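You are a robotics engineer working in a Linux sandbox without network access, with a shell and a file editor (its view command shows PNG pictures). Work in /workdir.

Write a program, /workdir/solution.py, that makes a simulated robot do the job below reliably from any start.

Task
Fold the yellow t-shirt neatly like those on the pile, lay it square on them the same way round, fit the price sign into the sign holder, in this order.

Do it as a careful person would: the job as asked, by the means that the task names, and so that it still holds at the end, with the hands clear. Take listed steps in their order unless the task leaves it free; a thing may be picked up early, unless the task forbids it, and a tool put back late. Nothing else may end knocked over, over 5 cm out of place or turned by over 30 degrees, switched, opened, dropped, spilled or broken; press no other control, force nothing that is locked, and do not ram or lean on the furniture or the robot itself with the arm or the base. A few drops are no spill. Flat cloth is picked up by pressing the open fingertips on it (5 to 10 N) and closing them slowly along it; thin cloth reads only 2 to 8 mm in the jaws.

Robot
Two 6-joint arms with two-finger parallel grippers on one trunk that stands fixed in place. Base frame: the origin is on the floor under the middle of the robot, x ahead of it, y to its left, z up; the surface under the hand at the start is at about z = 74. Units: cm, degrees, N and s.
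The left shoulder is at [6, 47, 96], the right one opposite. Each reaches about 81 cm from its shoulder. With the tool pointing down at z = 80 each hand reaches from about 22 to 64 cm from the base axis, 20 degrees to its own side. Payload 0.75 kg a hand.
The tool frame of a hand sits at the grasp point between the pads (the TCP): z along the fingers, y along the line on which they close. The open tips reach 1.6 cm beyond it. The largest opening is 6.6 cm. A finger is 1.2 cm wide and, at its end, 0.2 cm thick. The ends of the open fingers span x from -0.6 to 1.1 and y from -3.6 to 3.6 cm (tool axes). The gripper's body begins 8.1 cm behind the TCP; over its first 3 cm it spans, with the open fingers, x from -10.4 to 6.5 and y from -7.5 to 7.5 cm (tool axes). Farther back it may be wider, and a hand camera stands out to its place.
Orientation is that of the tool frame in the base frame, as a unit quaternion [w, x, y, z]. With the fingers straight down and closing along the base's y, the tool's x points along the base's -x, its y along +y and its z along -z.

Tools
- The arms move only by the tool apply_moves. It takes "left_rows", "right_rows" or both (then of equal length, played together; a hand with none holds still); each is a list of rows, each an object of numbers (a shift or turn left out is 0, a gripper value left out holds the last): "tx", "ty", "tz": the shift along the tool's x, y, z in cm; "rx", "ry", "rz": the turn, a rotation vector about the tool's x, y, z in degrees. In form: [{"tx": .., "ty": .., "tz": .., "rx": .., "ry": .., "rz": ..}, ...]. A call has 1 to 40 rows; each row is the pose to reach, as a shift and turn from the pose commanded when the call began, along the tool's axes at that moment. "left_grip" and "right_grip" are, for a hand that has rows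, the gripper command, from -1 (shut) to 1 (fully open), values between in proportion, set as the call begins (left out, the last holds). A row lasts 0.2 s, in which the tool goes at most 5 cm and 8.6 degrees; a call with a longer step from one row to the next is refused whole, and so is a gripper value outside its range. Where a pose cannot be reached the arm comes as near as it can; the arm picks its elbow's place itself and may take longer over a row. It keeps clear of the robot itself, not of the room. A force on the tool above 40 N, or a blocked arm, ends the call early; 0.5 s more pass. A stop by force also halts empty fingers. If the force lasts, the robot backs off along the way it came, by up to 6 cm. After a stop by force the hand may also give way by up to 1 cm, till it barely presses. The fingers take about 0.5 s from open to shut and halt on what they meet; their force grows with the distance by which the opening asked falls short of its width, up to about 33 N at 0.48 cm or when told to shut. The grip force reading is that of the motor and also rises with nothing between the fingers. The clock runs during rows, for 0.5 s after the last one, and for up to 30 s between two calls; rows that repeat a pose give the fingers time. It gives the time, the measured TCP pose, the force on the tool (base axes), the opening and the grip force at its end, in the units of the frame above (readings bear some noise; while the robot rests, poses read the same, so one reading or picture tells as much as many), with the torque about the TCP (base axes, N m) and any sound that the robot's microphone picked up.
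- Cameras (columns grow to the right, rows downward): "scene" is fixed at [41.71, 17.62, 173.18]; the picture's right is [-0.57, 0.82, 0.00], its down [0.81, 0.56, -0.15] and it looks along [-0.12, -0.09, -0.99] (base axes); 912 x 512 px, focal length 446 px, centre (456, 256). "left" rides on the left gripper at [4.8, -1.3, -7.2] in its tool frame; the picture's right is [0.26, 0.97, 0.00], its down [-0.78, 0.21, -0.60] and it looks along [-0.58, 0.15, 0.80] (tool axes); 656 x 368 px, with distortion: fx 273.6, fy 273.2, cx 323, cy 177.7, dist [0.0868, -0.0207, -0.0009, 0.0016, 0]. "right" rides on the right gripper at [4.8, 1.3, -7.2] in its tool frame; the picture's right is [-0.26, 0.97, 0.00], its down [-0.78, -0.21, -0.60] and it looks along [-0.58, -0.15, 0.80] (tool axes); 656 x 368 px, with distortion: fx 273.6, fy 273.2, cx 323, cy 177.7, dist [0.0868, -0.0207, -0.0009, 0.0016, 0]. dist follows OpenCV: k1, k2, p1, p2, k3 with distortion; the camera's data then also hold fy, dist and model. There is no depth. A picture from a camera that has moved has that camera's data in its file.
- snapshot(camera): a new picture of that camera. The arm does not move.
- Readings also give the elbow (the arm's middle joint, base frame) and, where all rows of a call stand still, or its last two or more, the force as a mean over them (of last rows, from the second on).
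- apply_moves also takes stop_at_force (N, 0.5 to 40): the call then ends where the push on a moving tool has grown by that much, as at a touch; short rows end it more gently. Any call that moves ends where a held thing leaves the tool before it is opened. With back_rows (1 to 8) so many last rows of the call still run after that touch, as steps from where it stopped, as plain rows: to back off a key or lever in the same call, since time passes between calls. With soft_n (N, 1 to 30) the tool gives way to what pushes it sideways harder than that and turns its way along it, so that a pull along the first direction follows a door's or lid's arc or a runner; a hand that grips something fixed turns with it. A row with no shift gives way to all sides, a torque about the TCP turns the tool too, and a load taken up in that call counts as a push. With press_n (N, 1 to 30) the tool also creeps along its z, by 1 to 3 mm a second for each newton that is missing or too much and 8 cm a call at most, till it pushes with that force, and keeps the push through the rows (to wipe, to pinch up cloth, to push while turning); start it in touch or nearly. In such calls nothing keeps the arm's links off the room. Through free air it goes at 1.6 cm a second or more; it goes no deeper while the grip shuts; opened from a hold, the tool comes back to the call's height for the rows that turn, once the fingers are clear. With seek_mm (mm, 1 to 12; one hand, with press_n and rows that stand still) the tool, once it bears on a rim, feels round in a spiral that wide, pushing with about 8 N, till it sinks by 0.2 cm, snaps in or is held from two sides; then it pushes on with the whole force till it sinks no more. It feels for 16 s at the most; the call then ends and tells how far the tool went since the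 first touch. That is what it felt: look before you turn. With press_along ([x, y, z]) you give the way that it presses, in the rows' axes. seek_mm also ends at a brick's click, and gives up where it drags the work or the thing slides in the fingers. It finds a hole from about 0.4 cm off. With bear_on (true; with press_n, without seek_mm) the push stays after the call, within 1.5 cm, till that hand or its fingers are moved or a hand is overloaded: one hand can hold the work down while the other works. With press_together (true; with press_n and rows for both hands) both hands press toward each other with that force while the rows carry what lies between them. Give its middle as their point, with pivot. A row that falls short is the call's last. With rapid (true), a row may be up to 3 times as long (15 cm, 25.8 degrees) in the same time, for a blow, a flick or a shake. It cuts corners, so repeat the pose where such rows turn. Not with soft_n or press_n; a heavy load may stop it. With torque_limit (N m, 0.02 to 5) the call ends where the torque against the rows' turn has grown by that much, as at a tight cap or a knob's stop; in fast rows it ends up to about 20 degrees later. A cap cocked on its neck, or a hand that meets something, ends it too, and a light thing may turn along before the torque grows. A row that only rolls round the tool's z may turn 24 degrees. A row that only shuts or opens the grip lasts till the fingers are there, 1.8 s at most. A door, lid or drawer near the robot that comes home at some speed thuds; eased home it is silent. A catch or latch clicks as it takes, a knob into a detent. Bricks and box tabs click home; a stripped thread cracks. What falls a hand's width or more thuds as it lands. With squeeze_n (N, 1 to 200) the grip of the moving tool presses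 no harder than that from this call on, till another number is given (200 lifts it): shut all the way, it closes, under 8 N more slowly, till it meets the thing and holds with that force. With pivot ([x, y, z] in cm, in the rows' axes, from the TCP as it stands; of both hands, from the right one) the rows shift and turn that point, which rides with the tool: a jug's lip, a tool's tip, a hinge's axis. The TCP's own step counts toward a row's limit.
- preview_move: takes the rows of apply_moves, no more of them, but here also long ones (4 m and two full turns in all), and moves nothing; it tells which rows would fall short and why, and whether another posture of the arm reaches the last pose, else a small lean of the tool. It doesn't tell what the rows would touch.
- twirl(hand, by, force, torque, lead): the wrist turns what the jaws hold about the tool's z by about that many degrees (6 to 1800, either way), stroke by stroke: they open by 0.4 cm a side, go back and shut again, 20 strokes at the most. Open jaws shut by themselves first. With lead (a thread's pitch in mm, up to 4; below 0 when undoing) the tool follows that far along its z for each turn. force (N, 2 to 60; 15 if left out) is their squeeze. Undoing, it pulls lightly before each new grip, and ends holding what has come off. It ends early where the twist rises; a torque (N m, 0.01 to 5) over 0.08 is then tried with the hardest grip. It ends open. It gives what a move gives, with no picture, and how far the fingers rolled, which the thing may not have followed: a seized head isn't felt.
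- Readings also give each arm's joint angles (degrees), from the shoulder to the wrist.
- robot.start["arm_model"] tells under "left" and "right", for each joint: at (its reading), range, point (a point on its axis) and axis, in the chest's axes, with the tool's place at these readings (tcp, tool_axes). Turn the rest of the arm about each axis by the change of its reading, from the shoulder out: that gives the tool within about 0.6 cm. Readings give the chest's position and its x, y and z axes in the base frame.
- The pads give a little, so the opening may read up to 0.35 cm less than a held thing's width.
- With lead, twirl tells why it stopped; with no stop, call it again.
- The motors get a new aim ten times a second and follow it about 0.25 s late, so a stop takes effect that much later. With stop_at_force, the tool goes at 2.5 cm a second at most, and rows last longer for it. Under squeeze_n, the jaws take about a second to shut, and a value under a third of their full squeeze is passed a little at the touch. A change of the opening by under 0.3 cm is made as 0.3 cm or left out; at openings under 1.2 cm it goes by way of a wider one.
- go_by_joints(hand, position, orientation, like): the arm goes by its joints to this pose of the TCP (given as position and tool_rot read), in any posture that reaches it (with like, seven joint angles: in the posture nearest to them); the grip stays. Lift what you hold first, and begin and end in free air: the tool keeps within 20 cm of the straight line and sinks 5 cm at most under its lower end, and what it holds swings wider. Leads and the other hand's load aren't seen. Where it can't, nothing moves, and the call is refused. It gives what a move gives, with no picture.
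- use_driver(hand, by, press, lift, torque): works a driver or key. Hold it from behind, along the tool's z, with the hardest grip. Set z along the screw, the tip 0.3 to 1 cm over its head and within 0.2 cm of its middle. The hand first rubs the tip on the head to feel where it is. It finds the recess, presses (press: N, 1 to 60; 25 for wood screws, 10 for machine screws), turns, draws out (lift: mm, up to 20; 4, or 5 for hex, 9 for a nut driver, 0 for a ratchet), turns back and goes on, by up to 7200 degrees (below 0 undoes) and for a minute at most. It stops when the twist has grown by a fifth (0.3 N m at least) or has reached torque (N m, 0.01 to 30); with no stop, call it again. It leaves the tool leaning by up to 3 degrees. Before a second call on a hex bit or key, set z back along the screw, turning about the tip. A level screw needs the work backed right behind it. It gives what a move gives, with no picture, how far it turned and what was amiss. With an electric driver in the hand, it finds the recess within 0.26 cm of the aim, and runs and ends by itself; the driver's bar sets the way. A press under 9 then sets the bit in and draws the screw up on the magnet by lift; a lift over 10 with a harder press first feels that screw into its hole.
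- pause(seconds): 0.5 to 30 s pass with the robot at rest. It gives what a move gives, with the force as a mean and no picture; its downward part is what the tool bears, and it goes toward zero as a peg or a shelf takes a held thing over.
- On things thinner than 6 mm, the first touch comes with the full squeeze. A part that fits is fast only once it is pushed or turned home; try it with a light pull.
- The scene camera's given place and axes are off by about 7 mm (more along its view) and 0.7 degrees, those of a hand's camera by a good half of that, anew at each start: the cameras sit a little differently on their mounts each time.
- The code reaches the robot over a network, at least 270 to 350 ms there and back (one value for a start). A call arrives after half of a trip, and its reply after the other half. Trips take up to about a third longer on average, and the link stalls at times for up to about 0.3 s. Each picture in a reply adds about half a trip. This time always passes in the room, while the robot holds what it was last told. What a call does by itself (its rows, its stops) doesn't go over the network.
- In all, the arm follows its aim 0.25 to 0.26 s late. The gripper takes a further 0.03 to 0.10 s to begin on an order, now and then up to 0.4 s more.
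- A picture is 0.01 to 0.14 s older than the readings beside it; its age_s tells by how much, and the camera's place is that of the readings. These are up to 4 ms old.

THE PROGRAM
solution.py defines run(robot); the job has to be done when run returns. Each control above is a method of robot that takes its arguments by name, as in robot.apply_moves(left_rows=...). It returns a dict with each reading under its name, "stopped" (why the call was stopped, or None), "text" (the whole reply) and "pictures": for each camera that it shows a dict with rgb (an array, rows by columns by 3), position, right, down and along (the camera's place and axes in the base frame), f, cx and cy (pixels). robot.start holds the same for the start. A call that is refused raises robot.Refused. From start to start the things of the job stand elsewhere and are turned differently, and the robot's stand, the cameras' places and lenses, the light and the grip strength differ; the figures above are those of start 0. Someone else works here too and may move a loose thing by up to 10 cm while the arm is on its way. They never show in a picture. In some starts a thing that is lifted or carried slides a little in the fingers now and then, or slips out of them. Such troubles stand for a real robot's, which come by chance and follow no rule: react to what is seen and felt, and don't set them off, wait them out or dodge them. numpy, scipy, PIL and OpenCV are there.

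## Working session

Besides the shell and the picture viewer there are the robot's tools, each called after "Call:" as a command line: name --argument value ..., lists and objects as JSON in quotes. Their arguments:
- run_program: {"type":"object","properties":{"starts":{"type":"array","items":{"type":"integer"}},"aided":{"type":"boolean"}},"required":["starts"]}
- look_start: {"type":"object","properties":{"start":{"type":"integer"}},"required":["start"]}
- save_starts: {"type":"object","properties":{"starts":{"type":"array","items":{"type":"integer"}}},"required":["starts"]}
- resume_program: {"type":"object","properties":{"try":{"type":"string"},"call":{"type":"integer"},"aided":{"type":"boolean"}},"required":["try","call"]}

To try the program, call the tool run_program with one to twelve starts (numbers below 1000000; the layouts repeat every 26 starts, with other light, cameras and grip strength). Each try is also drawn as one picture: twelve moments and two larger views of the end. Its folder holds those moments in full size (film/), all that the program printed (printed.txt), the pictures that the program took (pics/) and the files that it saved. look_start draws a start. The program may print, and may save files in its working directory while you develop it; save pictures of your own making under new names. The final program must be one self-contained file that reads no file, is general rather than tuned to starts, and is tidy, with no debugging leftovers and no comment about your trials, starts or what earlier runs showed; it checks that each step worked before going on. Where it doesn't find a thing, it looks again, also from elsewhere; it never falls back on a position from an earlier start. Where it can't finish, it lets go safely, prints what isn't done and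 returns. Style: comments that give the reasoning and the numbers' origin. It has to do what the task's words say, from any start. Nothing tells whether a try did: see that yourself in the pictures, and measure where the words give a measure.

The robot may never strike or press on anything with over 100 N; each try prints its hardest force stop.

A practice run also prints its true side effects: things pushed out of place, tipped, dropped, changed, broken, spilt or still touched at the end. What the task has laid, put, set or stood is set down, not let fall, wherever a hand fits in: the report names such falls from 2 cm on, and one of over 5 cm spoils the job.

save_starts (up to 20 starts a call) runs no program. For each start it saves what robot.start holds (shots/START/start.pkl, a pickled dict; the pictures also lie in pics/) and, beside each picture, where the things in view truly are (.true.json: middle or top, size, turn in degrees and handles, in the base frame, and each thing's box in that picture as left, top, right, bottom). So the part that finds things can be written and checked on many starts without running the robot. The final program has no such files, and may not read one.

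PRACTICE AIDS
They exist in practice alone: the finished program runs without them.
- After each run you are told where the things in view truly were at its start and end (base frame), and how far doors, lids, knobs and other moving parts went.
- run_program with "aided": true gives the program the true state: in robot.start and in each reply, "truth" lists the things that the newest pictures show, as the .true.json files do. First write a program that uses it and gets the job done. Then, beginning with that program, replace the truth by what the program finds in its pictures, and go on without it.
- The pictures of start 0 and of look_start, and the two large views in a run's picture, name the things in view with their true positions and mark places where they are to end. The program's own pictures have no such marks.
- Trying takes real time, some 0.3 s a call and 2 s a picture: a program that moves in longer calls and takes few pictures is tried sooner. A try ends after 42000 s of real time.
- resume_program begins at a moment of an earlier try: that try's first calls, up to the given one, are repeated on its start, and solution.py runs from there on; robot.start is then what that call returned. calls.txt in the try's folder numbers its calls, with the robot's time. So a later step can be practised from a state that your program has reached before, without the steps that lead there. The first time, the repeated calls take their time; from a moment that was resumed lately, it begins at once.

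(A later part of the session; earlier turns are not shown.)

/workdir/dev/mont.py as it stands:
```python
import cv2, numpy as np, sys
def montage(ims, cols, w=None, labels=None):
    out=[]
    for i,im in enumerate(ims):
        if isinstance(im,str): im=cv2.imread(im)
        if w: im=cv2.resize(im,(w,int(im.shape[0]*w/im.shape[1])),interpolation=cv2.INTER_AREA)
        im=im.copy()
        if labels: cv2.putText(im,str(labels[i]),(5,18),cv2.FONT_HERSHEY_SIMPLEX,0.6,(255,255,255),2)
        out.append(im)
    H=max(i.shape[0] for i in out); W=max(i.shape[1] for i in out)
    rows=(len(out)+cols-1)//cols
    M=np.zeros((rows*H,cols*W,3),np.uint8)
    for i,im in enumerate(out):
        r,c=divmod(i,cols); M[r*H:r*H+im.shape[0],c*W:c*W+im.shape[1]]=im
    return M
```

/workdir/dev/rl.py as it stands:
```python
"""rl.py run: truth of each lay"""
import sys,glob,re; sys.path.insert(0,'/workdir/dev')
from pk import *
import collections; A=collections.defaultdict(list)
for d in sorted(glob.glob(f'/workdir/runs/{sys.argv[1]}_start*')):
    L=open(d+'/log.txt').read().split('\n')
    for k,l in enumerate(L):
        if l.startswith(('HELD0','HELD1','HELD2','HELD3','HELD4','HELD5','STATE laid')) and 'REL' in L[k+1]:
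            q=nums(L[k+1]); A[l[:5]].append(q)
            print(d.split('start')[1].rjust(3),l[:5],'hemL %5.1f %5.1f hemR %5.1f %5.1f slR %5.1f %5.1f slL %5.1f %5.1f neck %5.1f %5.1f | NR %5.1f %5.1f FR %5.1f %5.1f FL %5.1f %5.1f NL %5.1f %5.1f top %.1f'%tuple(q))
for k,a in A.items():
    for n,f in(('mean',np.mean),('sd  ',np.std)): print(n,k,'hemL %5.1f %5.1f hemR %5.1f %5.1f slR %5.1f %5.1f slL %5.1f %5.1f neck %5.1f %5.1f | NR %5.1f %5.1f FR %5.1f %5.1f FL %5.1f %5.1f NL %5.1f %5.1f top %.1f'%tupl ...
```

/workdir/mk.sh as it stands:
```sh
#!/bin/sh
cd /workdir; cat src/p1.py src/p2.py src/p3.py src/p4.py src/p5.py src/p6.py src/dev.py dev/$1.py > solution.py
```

```bash
cd /workdir; sed -n '/^\[110/,/^\[126/p' /tmp/m158.txt | cut -c1-230 | grep -v miss; grep "PLAN" /tmp/m173.txt | cut -c1-260;  sed -n '/^\[9[0-5]/p;/^\[10[0-9]/p' /tmp/m173.txt | cut -c1-200; cut -d' ' -f1,2,4 runs/041_start173/calls.txt | sed -n 60,215p | awk '{printf "%s:%s%s ", $1,$2,substr($3,1,1)}'
```

```text
[110 shut_on_cloth t=168.4 w=21] r [ 60.9 -16.   80.1] e[0. 0. 0.] F[ 0 -1  1] o0.8 g20 q[83  0 96 49] 
GRIP right [(0.8, 20)]
[111 carry t=170.7 w=21] l [ 42.5 -15.6  92.8] e[ 0.  0. -0.] F[ 0 -1  0] o0.8 g20 q[74  0 84 53] | r [ 61.6 -15.4  92.2] e[-0. -0. -0.] F[ 0 -1  1] o0.8 g20 q[83  0 96 49] 
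[112 carry t=174.2 w=21] l [ 44.2 -16.7 118.9] e[ 0.  0. -0.] F[ 0 -1  0] o0.8 g20 q[74  0 84 53] | r [ 63.2 -16.3 117.3] e[-0. -0. -0.] F[ 0 -1  1] o0.8 g20 q[83  0 96 49] 
[113 carry t=175.5 w=21] l [ 44.2 -16.7 113.9] e[ 0.  0. -0.] F[ 0 -1  0] o0.8 g20 q[74  0 84 53] | r [ 63.2 -16.3 112.3] e[-0. -0. -0.] F[ 0 -1  1] o0.8 g20 q[83  0 96 49] 
[114 carry t=177.0 w=21] l [ 43.8 -15.1 106.8] e[ 0.  0. -0.] F[ 0 -1  0] o0.8 g20 q[74  0 84 53] | r [ 62.2 -16.9 106.7] e[ 0. -0. -0.] F[ 0 -1  1] o0.8 g20 q[83  0 96 49] 
[115 carry t=178.5 w=21] l [ 43.6 -10.3 101.8] e[ 0.  0. -0.] F[ 0 -1  0] o0.8 g20 q[74  0 84 53] | r [ 62.2 -11.8 101.9] e[ 0. -0. -0.] F[ 0 -1  1] o0.8 g20 q[83  0 96 49] 
[116 carry t=180.0 w=21] l [43.5 -6.  97.3] e[ 0.  0. -0.] F[ 0 -1  0] o0.8 g20 q[74  0 84 53] | r [61.9 -7.3 97. ] e[-0. -0. -0.] F[ 0 -1  1] o0.8 g20 q[83  0 96 49] 
[117 carry t=181.3 w=21] l [43.3 -2.  97.3] e[ 0.  0. -0.] F[ 0 -1  0] o0.8 g20 q[74  0 84 53] | r [61.7 -3.3 96.9] e[ 0. -0. -0.] F[ 0 -1  1] o0.8 g20 q[83  0 96 49] 
[118 carry t=182.6 w=21] l [43.1  2.  97.3] e[ 0.  0. -0.] F[ 0 -1  0] o0.8 g20 q[74  0 84 53] | r [61.4  0.6 96.8] e[ 0. -0. -0.] F[ 0 -1  1] o0.8 g20 q[83  0 96 49] 
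[119 carry t=183.9 w=21] l [43.1  1.6 93.4] e[ 0.  0. -0.] F[ 0 -1  0] o0.8 g20 q[74  0 84 53] | r [61.3  0.1 92.4] e[ 0.  0. -0.] F[ 0 -1  1] o0.8 g20 q[83  0 96 49] 
[120 carry t=185.2 w=21] l [43.2 -1.  92.7] e[ 0.  0. -0.] F[ 0 -1  0] o0.8 g20 q[74  0 84 53] | r [61.5 -2.4 91.5] e[ 0.  0. -0.] F[ 0 -1  1] o0.8 g20 q[83  0 96 49] 
[121 carry t=186.5 w=21] l [43.3 -5.  90.4] e[ 0.  0. -0.] F[ 0 -1  0] o0.8 g20 q[74  0 84 53] | r [61.6 -6.4 89.2] e[ 0.  0. -0.] F[ 0 -1  1] o0.8 g20 q[83  0 96 49] 
[122 carry t=188.2 w=21] l [ 42.8 -12.4  85. ] e[ 0.  0. -0.] F[ 0 -1  0] o0.8 g20 q[74  0 84 53] | r [ 61.2 -13.3  84.2] e[ 0.  0. -0.] F[ 0 -1  1] o0.8 g20 q[83  0 96 49] 
[123 carry t=189.5 w=21] l [ 42.6 -15.5  82.4] e[ 0.  0. -0.] F[ 0 -1  0] o0.8 g20 q[74  0 84 53] | r [ 61.  -16.2  82.3] e[ 0. -0. -0.] F[ 0 -1  1] o0.8 g20 q[83  0 96 49] 
[124 carry t=190.6 w=21] l [ 42.6 -15.5  82.2] e[ 0.  0. -0.] F[ 0 -1  0] o0.8 g20 q[74  0 84 53] | r [ 61.  -16.2  82.4] e[ 0. -0. -0.] F[ 0 -1  1] o0.8 g20 q[83  0 96 49] 
[125 leave_fold t=191.7 w=21] l [ 42.6 -15.5  82.2] e[ 0.  0. -0.] F[ 0 -1  0] o2.5 g0 q[74  0 84 53] | r [ 61.  -16.2  82.4] e[ 0. -0. -0.] F[ 0 -1  1] o2.5 g0 q[83  0 96 49] 
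   REACH 126 left -1.5
[126 leave_fold t=193.6 w=21] l [ 42.7 -19.   83.1] e[ 0.  0. -0.] F[ 0 -1  0] o2.5 g0 q[74  0 84 53] | r [ 61.1 -19.7  83.3] e[ 0. -0. -0.] F[ 0 -1  1] o2.5 g0 q[83  0 96 49] 
PLAN 32.74 Stroke(hand='right', start=array([59.04568713,  0.85246394,  0.        ]), shift=array([-1.5, -6. ,  0. ]), heading=np.float64(42.05358886185089), pile=(63.7 -7.2 h4.2))
PLAN 27.03 None
FLAT PLAN (45.1 37.3 h-60.0)
DOUBLED PLAN (52.3 -4.6 h4.2) (63.7 -7.2 h4.2)
[90 park t=146.2 w=28] l [ 32.  62. 110.] e[0. 0. 0.] F[0 0 1] o2.5 g0 q[83  0 97 39] 
[91 park t=146.2 w=28] r [ 32. -62. 110.] e[0. 0. 0.] F[0 1 0] o2.5 g0 q[74  0 84 53] 
[93 hover t=151.7 w=28] r [ 74.6 -11.3  93. ] e[0. 0. 0.] F[0 1 0] o2.5 g0 q[74  0 84 53] | l [ 54.9 -12.6  93. ] e[0. 0. 0.] F[0 0 1] o2.5 g0 q[83  0 97 39] 
[94 pinch t=153.4 w=28] r [ 73.7 -12.   82.3] e[-0. -0. -0.] F[0 1 0] o5.4 g0 q[74  0 84 53] | l [ 54.1 -11.6  82.4] e[ 0. -0.  0.] F[0 0 1] o4.0 g0 q[83  0 97 39] 
[95 pinch t=155.1 w=28] r [ 73.7 -12.   80.2] e[-0. -0. -0.] F[0 1 0] o5.4 g0 q[74  0 84 53] | l [ 54.1 -11.6  80.2] e[ 0. -0.  0.] F[0 0 1] o4.0 g0 q[83  0 97 39] 
[100 pinch t=162.2 w=28] l [ 54.1 -11.6  80.2] e[0. 0. 0.] F[0 0 1] o1.3 g0 q[83  0 97 39] 
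[101 shut_on_cloth t=163.3 w=28] l [ 54.1 -11.6  80. ] e[0. 0. 0.] F[0 0 1] o0.8 g20 q[83  0 97 39] 
[102 carry t=165.6 w=28] r [ 71.7 -12.2  89.9] e[ 0. -0.  0.] F[0 1 0] o0.8 g20 q[74  0 84 53] 
[104 carry t=168.5 w=28] l [ 54.9 -12.6  93.1] e[ 0.  0. -0.] F[0 0 1] o0.8 g20 q[83  0 97 39] | r [ 72.7 -11.5  93. ] e[0. 0. 0.] F[0 1 0] o0.8 g20 q[74  0 84 53] 
[105 carry t=171.6 w=28] l [ 54.4 -11.1 119.2] e[-0.  0.  0.] F[0 0 1] o0.8 g20 q[83  0 97 39] | r [ 74.4 -13.8 118.2] e[0. 0. 0.] F[0 1 0] o0.8 g20 q[74  0 84 53] 
[106 carry t=173.1 w=28] l [ 55.5 -12.4 114.2] e[0. 0. 0.] F[0 0 1] o0.8 g20 q[83  0 97 39] | r [ 75.8 -13.1 113.2] e[0. 0. 0.] F[0 1 0] o0.8 g20 q[74  0 84 53] 
[107 carry t=174.8 w=28] l [ 57.2 -13.  106.4] e[ 0.  0. -0.] F[0 0 1] o0.8 g20 q[83  0 97 39] | r [ 75.4 -13.2 105.7] e[ 0.  0. -0.] F[0 1 0] o0.8 g20 q[74  0 84 53] 
[108 carry t=176.7 w=28] l [ 56.2  -7.4 100.9] e[0. 0. 0.] F[0 0 1] o0.8 g20 q[83  0 97 39] | r [ 74.6  -8.4 100.8] e[0. 0. 0.] F[0 1 0] o0.8 g20 q[74  0 84 53] 
[109 carry t=178.4 w=28] l [55.7 -2.6 96.4] e[-0.  0. -0.] F[0 0 1] o0.8 g20 q[83  0 97 39] | r [72.8 -4.9 95.9] e[ 0.  0. -0.] F[0 1 0] o0.8 g20 q[74  0 84 53] 
60:118.8a 61:120.6a 62:124.1a 63:125.4a 64:126.7a 65:129.0g 66:129.4s 67:130.3s 68:136.5a 69:137.0s 70:140.9a 71:142.4a 72:144.3a 73:146.3a 74:147.8a 75:150.2a 76:151.5a 77:153.4a 78:155.4a 79:157.0a 80:162.7a 81:165.4a 82:169.2a 83:171.5a 84:176.8a 85:178.6a 86:180.1a 87:181.3a 88:183.7g 89:186.2g 90:186.6s 91:192.9a 92:193.3s 93:196.0a 94:197.5a 95:199.3a 96:201.6a 97:203.4a 98:205.3a 99:211.2a 100:213.0a 101:215.1a 102:216.8a 103:218.3a 104:220.2a 105:222.2a 106:223.8a 107:225.9a 108:227.6a 109:230.4a 110:232.1a 111:233.6a 112:235.0a 113:237.3g 114:239.8g 115:240.2s 116:246.7a 117:247.0s 118:249.6a 119:251.1a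 120:253.0a 121:255.4a 122:256.5a 123:258.4a 124:259.9a 125:261.4a 126:263.4a 127:264.7a 128:266.8a 129:268.5a 130:270.0a 131:271.9a 132:273.6a 133:275.2a 134:277.6a 135:278.9a 136:282.5a 137:286.0a 138:287.5a 139:289.0a 140:290.9a 141:292.7a 142:294.3a 143:295.6a 144:296.8a 145:298.4a 146:300.0a 147:301.0a 148:302.5a 149:303.8a 150:306.3g 151:308.7g 152:309.0s 153:314.9a 154:315.3s 155:317.7a 156:319.2a 157:321.1a 158:323.0a 159:324.6a 160:327.0a 161:328.3a 162:330.2a 163:331.9a 164:333.0a 165:335.4a 166:336.5a 167:338.6a 168:338.9s 169:341.2a 170:343.6a 171:345.2a 172:346.7a 173:348.6a 174:350.9a 175:352.4a 176:353.5a 177:354.8a 178:356.9a 179:357.2s 180:359.6a 181:361.5a 182:363.3a 183:364.9a 184:366.8a 185:368.9a 186:370.4a 187:372.9a 188:374.1a 189:376.2a 190:376.6s 191:378.9a 192:380.9a 193:382.6a 194:384.1a 195:386.0a 196:387.9a 197:389.0a 198:391.3a 199:394.6a 200:396.4a 201:398.1a 202:399.8a 203:401.4a 204:402.8a 205:404.1a 206:405.4a 207:406.7a 208:408.0a 209:409.7a 210:411.2a 211:412.3a 212:413.7a 213:414.9a 214:416.0a 215:417.6a 
```

```bash
cd /workdir; ./mk.sh e31
```

```text
(no output)
```

Call:
run_program --starts '[157,158,172,173,181,160,161,169,174,175,180,199]' --aided true

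```text
start 157: the program ran to its end; ended at 352 s after 196 calls; force stops 0; side effects: none; picture: runs/043_start157/film.png
truly, at the start (base frame, cm): yellow t-shirt middle [54.6, 22.5, 77.2], its own corners (two of the hem, then the upper outer ends) [[46.5, 24.6, 74.2], [53.6, 23.4, 74.2], [54.7, 11.1, 74.1], [52.5, 31.6, 74.1]], the middle of its top edge [60.6, 17.0, 74.5], 19% lying open; price sign middle [40.5, -13.0, 76.5], turned -100.0 degrees; sign holder top [38.5, -4.0, 74.6], turned -90.0 degrees; folded yellow t-shirt middle [57.2, -1.8, 77.1], turned -76.0 degrees; folded yellow t-shirt middle [57.1, -0.9, 75.0], turned -78.0 degrees; lacquer tin middle [46.0, -31.0, 77.1], turned 0.0 degrees; lacquer tin middle [47.0, -41.0, 77.1], turned 0.0 degrees
truly, at the end (base frame, cm): yellow t-shirt middle [53.9, -2.7, 79.6], its own corners (two of the hem, then the upper outer ends) [[65.0, 0.7, 78.6], [63.8, -1.3, 78.8], [54.0, 0.0, 79.4], [52.2, -6.7, 78.2]], the middle of its top edge [63.8, -0.2, 79.5], 28% lying open; price sign middle [38.4, -4.2, 77.1], turned -90.0 degrees; sign holder top [38.5, -4.0, 74.6], turned -90.0 degrees; lacquer tin middle [45.5, -51.0, 77.1], turned 0.0 degrees; striped napkin middle [50.9, 66.3, 76.5], its own corners [[43.1, 67.8, 74.1], [47.1, 60.0, 74.2], [46.5, 57.2, 74.1], [61.1, 70.6, 75.0]], 19% lying open; lacquer tin middle [47.0, -41.0, 77.1], turned 0.0 degrees
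Done: the t-shirt lies folded on the pile, and the price sign is in its holder.

start 158: the program ran to its end; ended at 404 s after 218 calls; force stops 1, the hardest at 40 N; side effects: none; picture: runs/043_start158/film.png
truly, at the start (base frame, cm): yellow t-shirt middle [53.9, 14.6, 77.2], its own corners (two of the hem, then the upper outer ends) [[45.9, 12.1, 74.2], [52.5, 14.8, 74.2], [60.0, 5.0, 74.1], [47.2, 21.2, 74.1]], the middle of its top edge [61.9, 13.2, 74.5], 19% lying open; price sign middle [37.7, -30.6, 76.5], turned -76.0 degrees; sign holder top [33.5, -19.0, 74.6], turned -90.0 degrees; folded yellow t-shirt middle [55.6, -19.7, 77.1], turned -88.0 degrees; folded yellow t-shirt middle [55.5, -19.4, 75.0], turned -91.0 degrees; lacquer tin middle [41.0, -46.0, 77.1], turned 0.0 degrees
truly, at the end (base frame, cm): yellow t-shirt middle [55.1, -18.6, 79.3], its own corners (two of the hem, then the upper outer ends) [[63.1, -15.9, 78.3], [67.4, -25.2, 78.3], [60.0, -14.8, 78.8], [55.1, -19.6, 78.2]], the middle of its top edge [65.8, -17.1, 78.9], 28% lying open; price sign middle [33.4, -19.1, 77.1], turned -90.0 degrees; sign holder top [33.5, -19.0, 74.6], turned -90.0 degrees; lacquer tin middle [40.5, -66.0, 77.1], turned 0.0 degrees; lacquer tin middle [42.0, -56.0, 77.1], turned 0.0 degrees; lacquer tin middle [41.0, -46.0, 77.1], turned 0.0 degrees; striped napkin middle [45.9, 51.3, 76.5], its own corners [[38.1, 52.8, 74.1], [42.0, 45.0, 74.2], [41.5, 42.2, 74.1], [56.1, 55.6, 75.0]], 19% lying open
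Done: the t-shirt lies folded on the pile, and the price sign is in its holder.

start 172: the program ran to its end; ended at 470 s after 241 calls; force stops 0; side effects: price sign on the floor; picture: runs/043_start172/film.png
truly, at the start (base frame, cm): yellow t-shirt middle [57.1, 33.7, 77.2], its own corners (two of the hem, then the upper outer ends) [[49.6, 30.0, 74.2], [55.8, 33.7, 74.2], [64.6, 25.2, 74.1], [49.5, 39.1, 74.1]], the middle of its top edge [65.2, 33.5, 74.5], 19% lying open; price sign middle [32.4, -7.5, 76.5], turned -120.0 degrees; sign holder top [33.5, 1.0, 74.6], turned -90.0 degrees; folded yellow t-shirt middle [56.0, -2.8, 77.1], turned -91.0 degrees; folded yellow t-shirt middle [55.9, -2.7, 75.0], turned -94.0 degrees; lacquer tin middle [41.0, -26.0, 77.1], turned 0.0 degrees; lacquer tin middle [42.0, -36.0, 77.1], turned 0.0 degrees
truly, at the end (base frame, cm): yellow t-shirt middle [53.8, -4.9, 79.7], its own corners (two of the hem, then the upper outer ends) [[60.7, -4.2, 79.4], [63.0, -7.4, 78.3], [55.8, -0.5, 80.1], [56.0, -4.7, 79.8]], the middle of its top edge [64.9, -6.6, 78.6], 26% lying open; sign holder top [33.5, 1.0, 74.6], turned -90.0 degrees; lacquer tin middle [40.5, -46.0, 77.1], turned 0.0 degrees; striped napkin middle [45.9, 71.3, 76.5], its own corners [[38.1, 72.8, 74.1], [42.1, 65.0, 74.2], [41.5, 62.2, 74.1], [56.1, 75.6, 75.0]], 19% lying open; lacquer tin middle [42.0, -36.0, 77.1], turned 0.0 degrees
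Not done: fitting the price sign; the sign is not to be seen.

start 173: the program ran to its end; ended at 433 s after 222 calls; force stops 0; side effects: none; picture: runs/043_start173/film.png
truly, at the start (base frame, cm): yellow t-shirt middle [64.7, 35.2, 77.2], its own corners (two of the hem, then the upper outer ends) [[57.7, 30.7, 74.2], [63.3, 35.1, 74.2], [73.1, 27.6, 74.1], [56.5, 39.8, 74.1]], the middle of its top edge [72.8, 36.0, 74.5], 19% lying open; price sign middle [47.5, -8.2, 76.5], turned -71.0 degrees; sign holder top [43.5, -4.0, 74.6], turned -90.0 degrees; lacquer tin middle [51.0, -31.0, 77.1], turned 0.0 degrees; folded yellow t-shirt middle [65.8, -3.8, 77.1], turned -95.0 degrees; folded yellow t-shirt middle [65.6, -3.9, 75.0], turned -98.0 degrees; lacquer tin middle [52.0, -41.0, 77.1], turned 0.0 degrees
truly, at the end (base frame, cm): yellow t-shirt middle [64.0, -4.9, 79.2], its own corners (two of the hem, then the upper outer ends) [[75.6, -0.1, 77.6], [72.5, -14.0, 78.3], [65.0, -2.1, 78.7], [69.4, -6.6, 78.2]], the middle of its top edge [74.3, -7.6, 78.9], 29% lying open; price sign middle [43.4, -4.2, 77.1], turned -90.0 degrees; sign holder top [43.5, -4.0, 74.6], turned -90.0 degrees; lacquer tin middle [50.5, -51.0, 77.1], turned 0.0 degrees; striped napkin middle [55.9, 66.3, 76.5], its own corners [[48.1, 67.8, 74.1], [52.1, 60.0, 74.2], [51.5, 57.2, 74.1], [66.1, 70.6, 75.0]], 19% lying open; lacquer tin middle [52.0, -41.0, 77.1], turned 0.0 degrees
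Done: the t-shirt lies folded on the pile, and the price sign is in its holder.

start 181: the program ran to its end; ended at 513 s after 244 calls; force stops 0; side effects: none; picture: runs/043_start181/film.png
truly, at the start (base frame, cm): yellow t-shirt middle [57.1, 24.5, 77.2], its own corners (two of the hem, then the upper outer ends) [[48.9, 25.7, 74.2], [56.0, 25.3, 74.2], [58.5, 13.2, 74.1], [54.0, 33.3, 74.1]], the middle of its top edge [63.7, 19.8, 74.5], 19% lying open; price sign middle [46.6, -17.8, 76.5], turned -70.0 degrees; sign holder top [43.5, -4.0, 74.6], turned -90.0 degrees; lacquer tin middle [51.0, -31.0, 77.1], turned 0.0 degrees; folded yellow t-shirt middle [64.4, -1.7, 77.1], turned -67.0 degrees; folded yellow t-shirt middle [64.1, -1.4, 75.0], turned -70.0 degrees
truly, at the end (base frame, cm): yellow t-shirt middle [66.7, -3.9, 80.3], its own corners (two of the hem, then the upper outer ends) [[78.0, -0.5, 77.6], [76.3, -3.3, 79.6], [70.3, -6.1, 80.1], [67.7, 0.9, 79.3]], the middle of its top edge [74.8, 3.5, 81.6], 18% lying open; price sign middle [43.5, -4.1, 77.1], turned -90.0 degrees; sign holder top [43.5, -4.0, 74.6], turned -90.0 degrees; lacquer tin middle [50.5, -51.0, 77.1], turned 0.0 degrees; striped napkin middle [55.9, 66.3, 76.5], its own corners [[48.0, 67.8, 74.1], [52.0, 60.0, 74.2], [51.5, 57.3, 74.1], [66.0, 70.6, 75.0]], 19% lying open; lacquer tin middle [52.0, -41.0, 77.1], turned 0.0 degrees
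Not done: folding the t-shirt onto the pile; the arms do not get through with the shirt.

start 160: the program ran to its end; ended at 471 s after 253 calls; force stops 0; side effects: none; picture: runs/043_start160/film.png
truly, at the start (base frame, cm): yellow t-shirt middle [59.2, 42.2, 77.2], its own corners (two of the hem, then the upper outer ends) [[51.2, 40.0, 74.2], [57.9, 42.4, 74.2], [64.9, 32.3, 74.1], [52.9, 49.0, 74.1]], the middle of its top edge [67.2, 40.4, 74.5], 19% lying open; price sign middle [39.5, -7.9, 76.5], turned -74.0 degrees; sign holder top [38.5, 6.0, 74.6], turned -90.0 degrees; lacquer tin middle [46.0, -21.0, 77.1], turned 0.0 degrees; lacquer tin middle [47.0, -31.0, 77.1], turned 0.0 degrees
truly, at the end (base frame, cm): yellow t-shirt middle [63.1, 12.6, 79.2], its own corners (two of the hem, then the upper outer ends) [[72.8, 15.5, 78.3], [71.5, 9.3, 78.3], [66.3, 15.1, 78.9], [68.4, 11.2, 78.2]], the middle of its top edge [74.0, 10.4, 78.3], 30% lying open; price sign middle [38.4, 5.8, 77.1], turned -90.0 degrees; sign holder top [38.5, 6.0, 74.6], turned -90.0 degrees; lacquer tin middle [45.5, -41.0, 77.1], turned 0.0 degrees; striped napkin middle [50.9, 76.3, 76.5], its own corners [[43.1, 77.8, 74.1], [47.1, 70.0, 74.2], [46.5, 67.2, 74.1], [61.1, 80.6, 75.0]], 19% lying open
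Done: the t-shirt lies folded on the pile, and the price sign is in its holder.

start 161: the program ran to its end; ended at 452 s after 248 calls; force stops 0; side effects: none; picture: runs/043_start161/film.png
truly, at the start (base frame, cm): yellow t-shirt middle [53.8, 39.2, 77.2], its own corners (two of the hem, then the upper outer ends) [[46.8, 34.7, 74.2], [52.4, 39.1, 74.2], [62.2, 31.6, 74.1], [45.6, 43.8, 74.1]], the middle of its top edge [61.9, 40.0, 74.5], 19% lying open; price sign middle [45.0, -11.0, 76.5], turned -122.0 degrees; sign holder top [38.5, 1.0, 74.6], turned -90.0 degrees; folded yellow t-shirt middle [58.0, 4.3, 77.1], turned -89.0 degrees; folded yellow t-shirt middle [57.8, 4.6, 75.0], turned -92.0 degrees; lacquer tin middle [46.0, -26.0, 77.1], turned 0.0 degrees; lacquer tin middle [47.0, -36.0, 77.1], turned 0.0 degrees
truly, at the end (base frame, cm): yellow t-shirt middle [54.1, 4.3, 79.6], its own corners (two of the hem, then the upper outer ends) [[65.1, 9.9, 78.3], [64.2, -1.1, 78.3], [56.1, 6.7, 79.6], [55.8, -0.2, 78.2]], the middle of its top edge [64.2, 6.6, 78.9], 26% lying open; price sign middle [38.5, 0.9, 77.1], turned -91.0 degrees; sign holder top [38.5, 1.0, 74.6], turned -90.0 degrees; lacquer tin middle [45.5, -46.0, 77.1], turned 0.0 degrees; striped napkin middle [50.9, 71.3, 76.5], its own corners [[43.1, 72.8, 74.1], [47.1, 65.0, 74.2], [46.5, 62.2, 74.1], [61.1, 75.6, 75.0]], 19% lying open; lacquer tin middle [47.0, -36.0, 77.1], turned 0.0 degrees
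Done: the t-shirt lies folded on the pile, and the price sign is in its holder.

start 169: the program ran to its end; ended at 420 s after 220 calls; force stops 0; side effects: none; picture: runs/043_start169/film.png
truly, at the start (base frame, cm): yellow t-shirt middle [61.2, 29.7, 77.2], its own corners (two of the hem, then the upper outer ends) [[52.9, 30.2, 74.2], [60.0, 30.4, 74.2], [63.5, 18.5, 74.1], [57.3, 38.2, 74.1]], the middle of its top edge [68.2, 25.5, 74.5], 19% lying open; price sign middle [45.5, -14.4, 76.5], turned -102.0 degrees; sign holder top [38.5, -4.0, 74.6], turned -90.0 degrees; folded yellow t-shirt middle [59.2, 3.4, 77.1], turned -117.0 degrees; folded yellow t-shirt middle [59.0, 4.3, 75.0], turned -119.0 degrees; lacquer tin middle [46.0, -31.0, 77.1], turned 0.0 degrees; lacquer tin middle [47.0, -41.0, 77.1], turned 0.0 degrees
truly, at the end (base frame, cm): yellow t-shirt middle [57.5, 0.7, 79.5], its own corners (two of the hem, then the upper outer ends) [[68.1, -1.1, 78.3], [65.4, -5.9, 78.3], [59.6, 4.5, 79.1], [59.3, -2.6, 79.1]], the middle of its top edge [67.4, -2.3, 79.7], 27% lying open; price sign middle [38.5, -4.2, 77.1], turned -90.0 degrees; sign holder top [38.5, -4.0, 74.6], turned -90.0 degrees; lacquer tin middle [45.5, -51.0, 77.1], turned 0.0 degrees; striped napkin middle [50.9, 66.3, 76.5], its own corners [[43.1, 67.8, 74.1], [47.1, 60.0, 74.2], [46.5, 57.2, 74.1], [61.1, 70.6, 75.0]], 19% lying open; lacquer tin middle [47.0, -41.0, 77.1], turned 0.0 degrees
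Done: the t-shirt lies folded on the pile, and the price sign is in its holder.

start 174: the program ran to its end; ended at 525 s after 274 calls; force stops 0; side effects: none; picture: runs/043_start174/film.png
truly, at the start (base frame, cm): yellow t-shirt middle [56.0, 39.6, 77.2], its own corners (two of the hem, then the upper outer ends) [[47.8, 38.0, 74.2], [54.7, 40.0, 74.2], [61.0, 29.4, 74.1], [50.0, 46.9, 74.1]], the middle of its top edge [63.8, 37.4, 74.5], 19% lying open; price sign middle [50.3, -12.2, 76.5], turned -67.0 degrees; sign holder top [43.5, 1.0, 74.6], turned -90.0 degrees; lacquer tin middle [51.0, -26.0, 77.1], turned 0.0 degrees; folded yellow t-shirt middle [65.9, 6.9, 77.1], turned -109.0 degrees; lacquer tin middle [52.0, -36.0, 77.1], turned 0.0 degrees; folded yellow t-shirt middle [65.7, 7.5, 75.0], turned -112.0 degrees
truly, at the end (base frame, cm): yellow t-shirt middle [65.1, 10.3, 79.5], its own corners (two of the hem, then the upper outer ends) [[74.2, 6.0, 78.3], [69.9, -1.6, 79.4], [66.7, 10.8, 80.0], [68.5, 7.9, 78.5]], the middle of its top edge [75.0, 5.4, 79.7], 27% lying open; price sign middle [43.4, 0.9, 77.1], turned -90.0 degrees; sign holder top [43.5, 1.0, 74.6], turned -90.0 degrees; lacquer tin middle [50.5, -46.0, 77.1], turned 0.0 degrees; striped napkin middle [55.9, 71.3, 76.5], its own corners [[48.0, 72.8, 74.1], [52.0, 65.0, 74.2], [51.5, 62.3, 74.1], [66.0, 75.6, 75.0]], 19% lying open
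Done: the t-shirt lies folded on the pile, and the price sign is in its holder.

start 175: the program ran to its end; ended at 425 s after 230 calls; force stops 0; side effects: none; picture: runs/043_start175/film.png
truly, at the start (base frame, cm): yellow t-shirt middle [60.5, 17.1, 77.2], its own corners (two of the hem, then the upper outer ends) [[52.3, 16.2, 74.2], [59.3, 17.6, 74.2], [64.7, 6.5, 74.1], [55.3, 24.9, 74.1]], the middle of its top edge [68.1, 14.2, 74.5], 19% lying open; price sign middle [34.6, -15.6, 76.5], turned -66.0 degrees; sign holder top [38.5, -14.0, 74.6], turned -90.0 degrees; folded yellow t-shirt middle [57.4, -16.0, 77.1], turned -83.0 degrees; folded yellow t-shirt middle [57.5, -15.3, 75.0], turned -86.0 degrees; lacquer tin middle [46.0, -41.0, 77.1], turned 0.0 degrees
truly, at the end (base frame, cm): yellow t-shirt middle [54.7, -14.8, 79.3], its own corners (two of the hem, then the upper outer ends) [[60.2, -14.4, 78.8], [65.0, -23.0, 78.6], [58.3, -12.2, 79.2], [60.5, -16.3, 78.2]], the middle of its top edge [66.4, -14.7, 78.3], 29% lying open; price sign middle [38.4, -14.0, 77.1], turned -90.0 degrees; sign holder top [38.5, -14.0, 74.6], turned -90.0 degrees; lacquer tin middle [45.5, -61.0, 77.1], turned 0.0 degrees; lacquer tin middle [47.0, -51.0, 77.1], turned 0.0 degrees; striped napkin middle [50.9, 56.3, 76.5], its own corners [[43.1, 57.8, 74.1], [47.0, 50.0, 74.2], [46.5, 47.2, 74.1], [61.1, 60.6, 75.0]], 19% lying open; lacquer tin middle [46.0, -41.0, 77.1], turned 0.0 degrees
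Done: the t-shirt lies folded on the pile, and the price sign is in its holder.

start 180: the program ran to its end; ended at 389 s after 208 calls; force stops 0; side effects: none; picture: runs/043_start180/film.png
truly, at the start (base frame, cm): yellow t-shirt middle [50.4, 37.1, 77.2], its own corners (two of the hem, then the upper outer ends) [[42.1, 37.0, 74.2], [49.2, 37.7, 74.2], [53.4, 26.1, 74.1], [46.0, 45.3, 74.1]], the middle of its top edge [57.7, 33.3, 74.5], 19% lying open; price sign middle [44.4, -10.8, 76.5], turned -124.0 degrees; sign holder top [33.5, 1.0, 74.6], turned -90.0 degrees; folded yellow t-shirt middle [55.8, 6.0, 77.1], turned -88.0 degrees; lacquer tin middle [41.0, -26.0, 77.1], turned 0.0 degrees; folded yellow t-shirt middle [55.7, 6.4, 75.0], turned -90.0 degrees; lacquer tin middle [42.0, -36.0, 77.1], turned 0.0 degrees; striped napkin middle [45.9, 71.3, 76.5], its own corners [[38.0, 72.8, 74.1], [42.0, 65.0, 74.2], [41.5, 62.3, 74.1], [56.0, 75.6, 75.0]], 19% lying open; cinnamon tin middle [65.0, 60.0, 76.3], turned -90.0 degrees; chocolate pack middle [65.0, 65.5, 76.5], turned 0.0 degrees
truly, at the end (base frame, cm): yellow t-shirt middle [57.1, 5.3, 80.1], its own corners (two of the hem, then the upper outer ends) [[67.5, 3.1, 78.3], [64.4, 3.7, 79.6], [59.0, 9.1, 80.6], [58.9, 4.1, 79.2]], the middle of its top edge [68.9, 3.4, 78.6], 25% lying open; price sign middle [33.4, 0.9, 77.1], turned -90.0 degrees; sign holder top [33.5, 1.0, 74.6], turned -90.0 degrees; lacquer tin middle [40.5, -46.0, 77.1], turned 0.0 degrees; striped napkin middle [45.9, 71.3, 76.5], its own corners [[38.0, 72.8, 74.1], [42.0, 65.0, 74.2], [41.5, 62.3, 74.1], [56.0, 75.6, 75.0]], 19% lying open; lacquer tin middle [42.0,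 -36.0, 77.1], turned 0.0 degrees
Done: the t-shirt lies folded on the pile, and the price sign is in its holder.

start 199: the program ran to its end; ended at 445 s after 236 calls; force stops 0; side effects: none; picture: runs/043_start199/film.png
truly, at the start (base frame, cm): yellow t-shirt middle [64.7, 35.2, 77.2], its own corners (two of the hem, then the upper outer ends) [[57.7, 30.7, 74.2], [63.3, 35.1, 74.2], [73.1, 27.6, 74.1], [56.5, 39.8, 74.1]], the middle of its top edge [72.8, 36.0, 74.5], 19% lying open; price sign middle [47.5, -8.2, 76.5], turned -71.0 degrees; sign holder top [43.5, -4.0, 74.6], turned -90.0 degrees; lacquer tin middle [51.0, -31.0, 77.1], turned 0.0 degrees; folded yellow t-shirt middle [65.8, -3.8, 77.1], turned -95.0 degrees
truly, at the end (base frame, cm): yellow t-shirt middle [64.9, -2.4, 79.6], its own corners (two of the hem, then the upper outer ends) [[76.8, 0.1, 78.3], [72.9, -7.5, 78.3], [68.1, 1.3, 79.1], [67.9, -4.9, 78.2]], the middle of its top edge [75.7, -4.9, 79.0], 27% lying open; price sign middle [43.5, -4.1, 77.1], turned -92.0 degrees; lacquer tin middle [50.5, -51.0, 77.1], turned 0.0 degrees; striped napkin middle [55.9, 66.3, 76.5], its own corners [[48.1, 67.8, 74.1], [52.1, 60.0, 74.2], [51.5, 57.2, 74.1], [66.1, 70.6, 75.0]], 19% lying open; lacquer tin middle [52.0, -41.0, 77.1], turned 0.0 degrees
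Done: the t-shirt lies folded on the pile, and the price sign is in its holder.
```

```bash
cd /workdir; grep -n -B14 "TROUBLE" runs/043_start181/log.txt | cut -c1-420; cat dev/pk.py; python3 dev/pk.py 043 "157 158 160 161 169 172 173 174 175 180 199" "^STATE laid" 12 4; python3 dev/rl.py 043
```

```text
232-[170 shut_on_cloth t=370.2 w=2120] l [ 50.8 -13.1  79.6] e[ 0.  -0.   0.3] F[1 0 8] o0.24 g21.0 q[38  3 18  0] 
233-GRIP left [(0.46, 3.3), (0.24, 21.0)]
234-HELD AT [ 2.13 -7.9  78.64] [20.04 -7.56 78.54] [-9.55 -3.25 78.64] [ 8.37 -3.17 78.54] {'right': np.float64(33.861919229890844), 'left': np.float64(-54.11493897759004)}
235-[171 carry t=372.2 w=2163] r [ 66.  -15.1  85.6] e[-0.2 -0.3 -4. ] F[ 6  4 -1] o0.44 g20.8 q[ 45  13  49 -12] 
236-  snap 172 scene ('own', [[67.6, 6.5, 74.2], [67.8, -15.9, 80.4], [60.3, -25.8, 74.2], [57.6, 11.2, 76.1]], [68.4, -8.7, 81.2], 85.8) ([60.0, -11.6], 3.0) ([59.7, -11.2], 0.0)
237-HEM 14.56 1.0 0.44 [-2.22 -0.28  6.02]
238-   REACH 173 left -1.0
239-[173 carry t=375.1 w=2216] l [ 51.2 -14.   89.9] e[-0.7  0.1 -3.9] F[-4  5  2] o0.2 g21.0 q[ 34  94  37 -85] | r [ 66.1 -15.1  87.5] e[-0.5 -0.6 -5. ] F[ 0  0 -2] o0.42 g20.8 q[42  3 52 -7] ['left hand out of reach, approached as far as the arm can: row 7 (row 7: joint 2 at its end (1 is at the shoulder); short by 0.4 cm and 1.0 degrees)']
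240-   REACH 174 left -1.0
241-[174 carry t=376.3 w=2237] l [ 51.4 -13.8  91.3] e[-0.6  0.2 -2.6] F[-3  3  2] o0.2 g21.3 q[ 33  97  40 -87] | r [ 66.4 -14.6  91. ] e[-0.2 -0.2 -1.5] F[ 2  1 -2] o0.42 g21.1 q[41  1 53 -6] ['left hand out of reach, approached as far as the arm can: row 2 (row 2: joint 2 at its end (1 is at the shoulder); short by 1.4 cm and 3.0 degrees)']
242-   REACH 175 left -2.7
243-[175 carry t=378.6 w=2276] l [ 53.4 -10.7 110.3] e[ 2.   2.5 -9.7] F[-1  2  0] o0.2 g20.7 q[ 14  98  45 -83] | r [ 70.4 -14.2 111.9] e[-0.6  3.1 -5.8] F[5 4 1] o0.42 g20.6 q[38  3 34 -9] ['left hand out of reach, approached as far as the arm can: row 7 (row 7: the arm is stretched; short by 3.3 cm and 2.0 degrees)']
244-   REACH 176 left -2.7
245-[176 carry t=379.8 w=2294] l [ 53.5 -11.2 109.1] e[  2.    2.  -10.9] F[ 4 -4 -2] o0.2 g21.4 q[ 18 100  44 -86] | r [ 70.6 -15.  113.2] e[-0.3  2.2 -4.6] F[-3  0 -3] o0.42 g21.7 q[ 37   4  34 -11] ['left hand out of reach, approached as far as the arm can: row 1 (row 1: the arm is stretched; short by 2.3 cm and 1.0 degrees)']
246:TROUBLE the arms do not get through with the shirt
"""pk.py run "starts" [pattern] [scale]: bare pile and packet in the pile's frame, calibrated camera"""
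import sys,glob,re,json,numpy as np,cv2; sys.path.insert(0,'/workdir/dev')
from mont import montage
src=''.join(open(f'/workdir/src/p{i}.py').read() for i in(1,2,3)); log=lambda *a:None; exec(src)
def load(f):
    p=json.load(open(f[:-4]+'.json')); p['rgb']=cv2.imread(f)[...,::-1].copy(); return p
def nums(s): return [float(x) for x in re.findall(r'-?\d+\.?\d*(?:e[-+]?\d+)?',s)]
def shots(d):
    fs=sorted(glob.glob(d+'/pics/*_scene.png')); lines=open(d+'/log.txt').read().split('\n')
    cnt=np.cumsum([bool(re.match(r'  snap \d+ scene',l)) for l in lines]); off=len(fs)-1-cnt[-1]
    c=nums(next(l for l in lines if l.startswith('CAL'))); err=(np.array(c[1:4]),Rot.from_rotvec(c[4:7],degrees=True))
    def get(pat,k=0,dd=0):
        hits=[i for i,l in enumerate(lines) if re.search(pat,l)]
        if not hits or k>=len(hits): return None
        p=load(fs[cnt[hits[k]]+off+dd]); v=View(p,*err); v.rgb=p['rgb']; return v
    return lines,get
def rect(v,P,z,s,R=(16,16)):
    g=np.stack(np.meshgrid(np.arange(R[0],-R[0],-1/s),np.arange(R[1],-R[1],-1/s),z,indexing='ij'),-1)[:,:,0]
    uv=v.project(P.to_base(g)).astype(np.float32); im=cv2.remap(v.rgb,uv[...,0],uv[...,1],cv2.INTER_CUBIC)[...,::-1].copy()
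    for m,c in((0,(255,255,255)),(2.5,(0,0,255))):
        cv2.rectangle(im,(int((R[1]-9.45-m)*s),int((R[0]-11.45-m)*s)),(int((R[1]+9.45+m)*s),int((R[0]+11.45+m)*s)),c,1)
    return im
def pile_of(lines):
    l=next(l for l in lines if l.startswith('DOUBLED PLAN')); q=nums(l); F=Place(vec(q[0],q[1],0),q[2]); return Place(vec(q[3],q[4],0),q[5]) if len(q)>3 else Place(F(11.2,-3.3),q[2])
if __name__=='__main__':
    run=sys.argv[1]; pat=sys.argv[3] if len(sys.argv)>3 else '^STATE laid'; s=float(sys.argv[4]) if len(sys.argv)>4 else 11; L=[]
    for n in sys.argv[2].split():
        lines,get=shots(f'/workdir/runs/{run}_start{n}')
        try: P=pile_of(lines)
        except StopIteration: continue
        for p in pat.split(';'):
            v=get(p)
            if v: L.append((rect(v,P,77.5 if 'FLAT' in p else 79.8,s,(16,23 if 'DOUBLED' in p else 16)),n))
    cv2.imwrite('/workdir/view/a.jpg',montage([a for a,_ in L],int(sys.argv[5]) if len(sys.argv)>5 else 6,None,[b for _,b in L]))
157 STATE hemL  10.5   0.8 hemR   8.8  -0.8 slR  -0.3   3.2 slL  -3.8  -2.8 neck   9.1   0.3 | NR  -7.7  -9.1 FR  12.0  -7.3 FL  12.6   7.7 NL -10.2   9.1 top 82.6
158 STATE hemL   7.0   1.7 hemR   9.8  -8.2 slR   4.0   3.2 slL  -1.5  -0.9 neck   9.5   0.1 | NR  -9.6  -8.3 FR   8.8 -10.0 FL   8.8   9.2 NL -12.4   8.5 top 81.6
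160 STATE hemL   8.9   2.6 hemR   7.8  -3.6 slR   2.4   2.0 slL   4.7  -1.8 neck  10.3  -2.4 | NR -11.0  -8.2 FR   8.1 -11.0 FL   9.4   9.0 NL -10.7   8.3 top 81.3
161 STATE hemL  10.1   4.3 hemR   7.9  -6.5 slR   0.8   2.1 slL  -0.3  -4.6 neck   8.8   1.2 | NR -10.4  -8.1 FR   8.6  -8.8 FL   9.4   9.8 NL -11.4   6.6 top 81.9
169 STATE hemL  10.4   1.0 hemR   8.9  -4.4 slR   0.8   4.2 slL   2.2  -2.7 neck  10.1  -0.5 | NR  -9.5  -8.6 FR  10.1  -9.0 FL  11.0   8.6 NL -10.2   7.3 top 82.1
172 STATE hemL   5.2   2.1 hemR   7.5  -1.2 slR   0.4   5.8 slL   0.5   1.6 neck   9.4  -0.4 | NR -10.1  -6.9 FR  10.1  -6.7 FL   9.9   8.1 NL -11.3   8.5 top 82.2
173 STATE hemL   9.5   8.2 hemR   9.3  -5.8 slR  -0.4   4.3 slL   4.7   0.7 neck   9.7   0.6 | NR  -9.7  -8.0 FR   9.3  -8.2 FL   9.2  11.4 NL -11.6   8.8 top 82.3
174 STATE hemL  10.5  -0.1 hemR   9.0  -8.6 slR   1.9   1.9 slL   4.5  -0.1 neck  11.4  -0.3 | NR  -8.2  -7.6 FR   9.0  -9.0 FL  11.8   9.4 NL -10.1   6.4 top 82.2
175 STATE hemL   3.7  -0.0 hemR   7.0  -9.2 slR   2.1   2.5 slL   3.6  -1.9 neck   9.7  -1.3 | NR  -9.8  -8.4 FR   7.5  -9.7 FL   8.6   8.8 NL -12.8   9.2 top 81.8
180 STATE hemL  11.5  -1.0 hemR   8.4  -0.6 slR   2.9   4.7 slL   2.9  -0.4 neck  12.9  -0.7 | NR  -9.0  -6.8 FR  10.1  -8.1 FL  13.7   6.4 NL  -9.0   5.1 top 83.4
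199 STATE hemL  10.8   5.0 hemR   8.1  -3.0 slR   2.1   4.9 slL   2.8  -1.2 neck  10.5  -0.1 | NR -10.2  -7.3 FR  11.2  -5.2 FL  10.4  10.0 NL -11.0   7.2 top 81.9
mean STATE hemL   8.9   2.2 hemR   8.4  -4.7 slR   1.5   3.5 slL   1.8  -1.3 neck  10.1  -0.3 | NR  -9.6  -7.9 FR   9.5  -8.5 FL  10.4   8.9 NL -11.0   7.7 top 82.1
sd   STATE hemL   2.4   2.6 hemR   0.8   3.0 slR   1.3   1.3 slL   2.7   1.7 neck   1.1   0.9 | NR   0.9   0.7 FR   1.3   1.5 FL   1.6   1.2 NL   1.0   1.2 top 0.5
```

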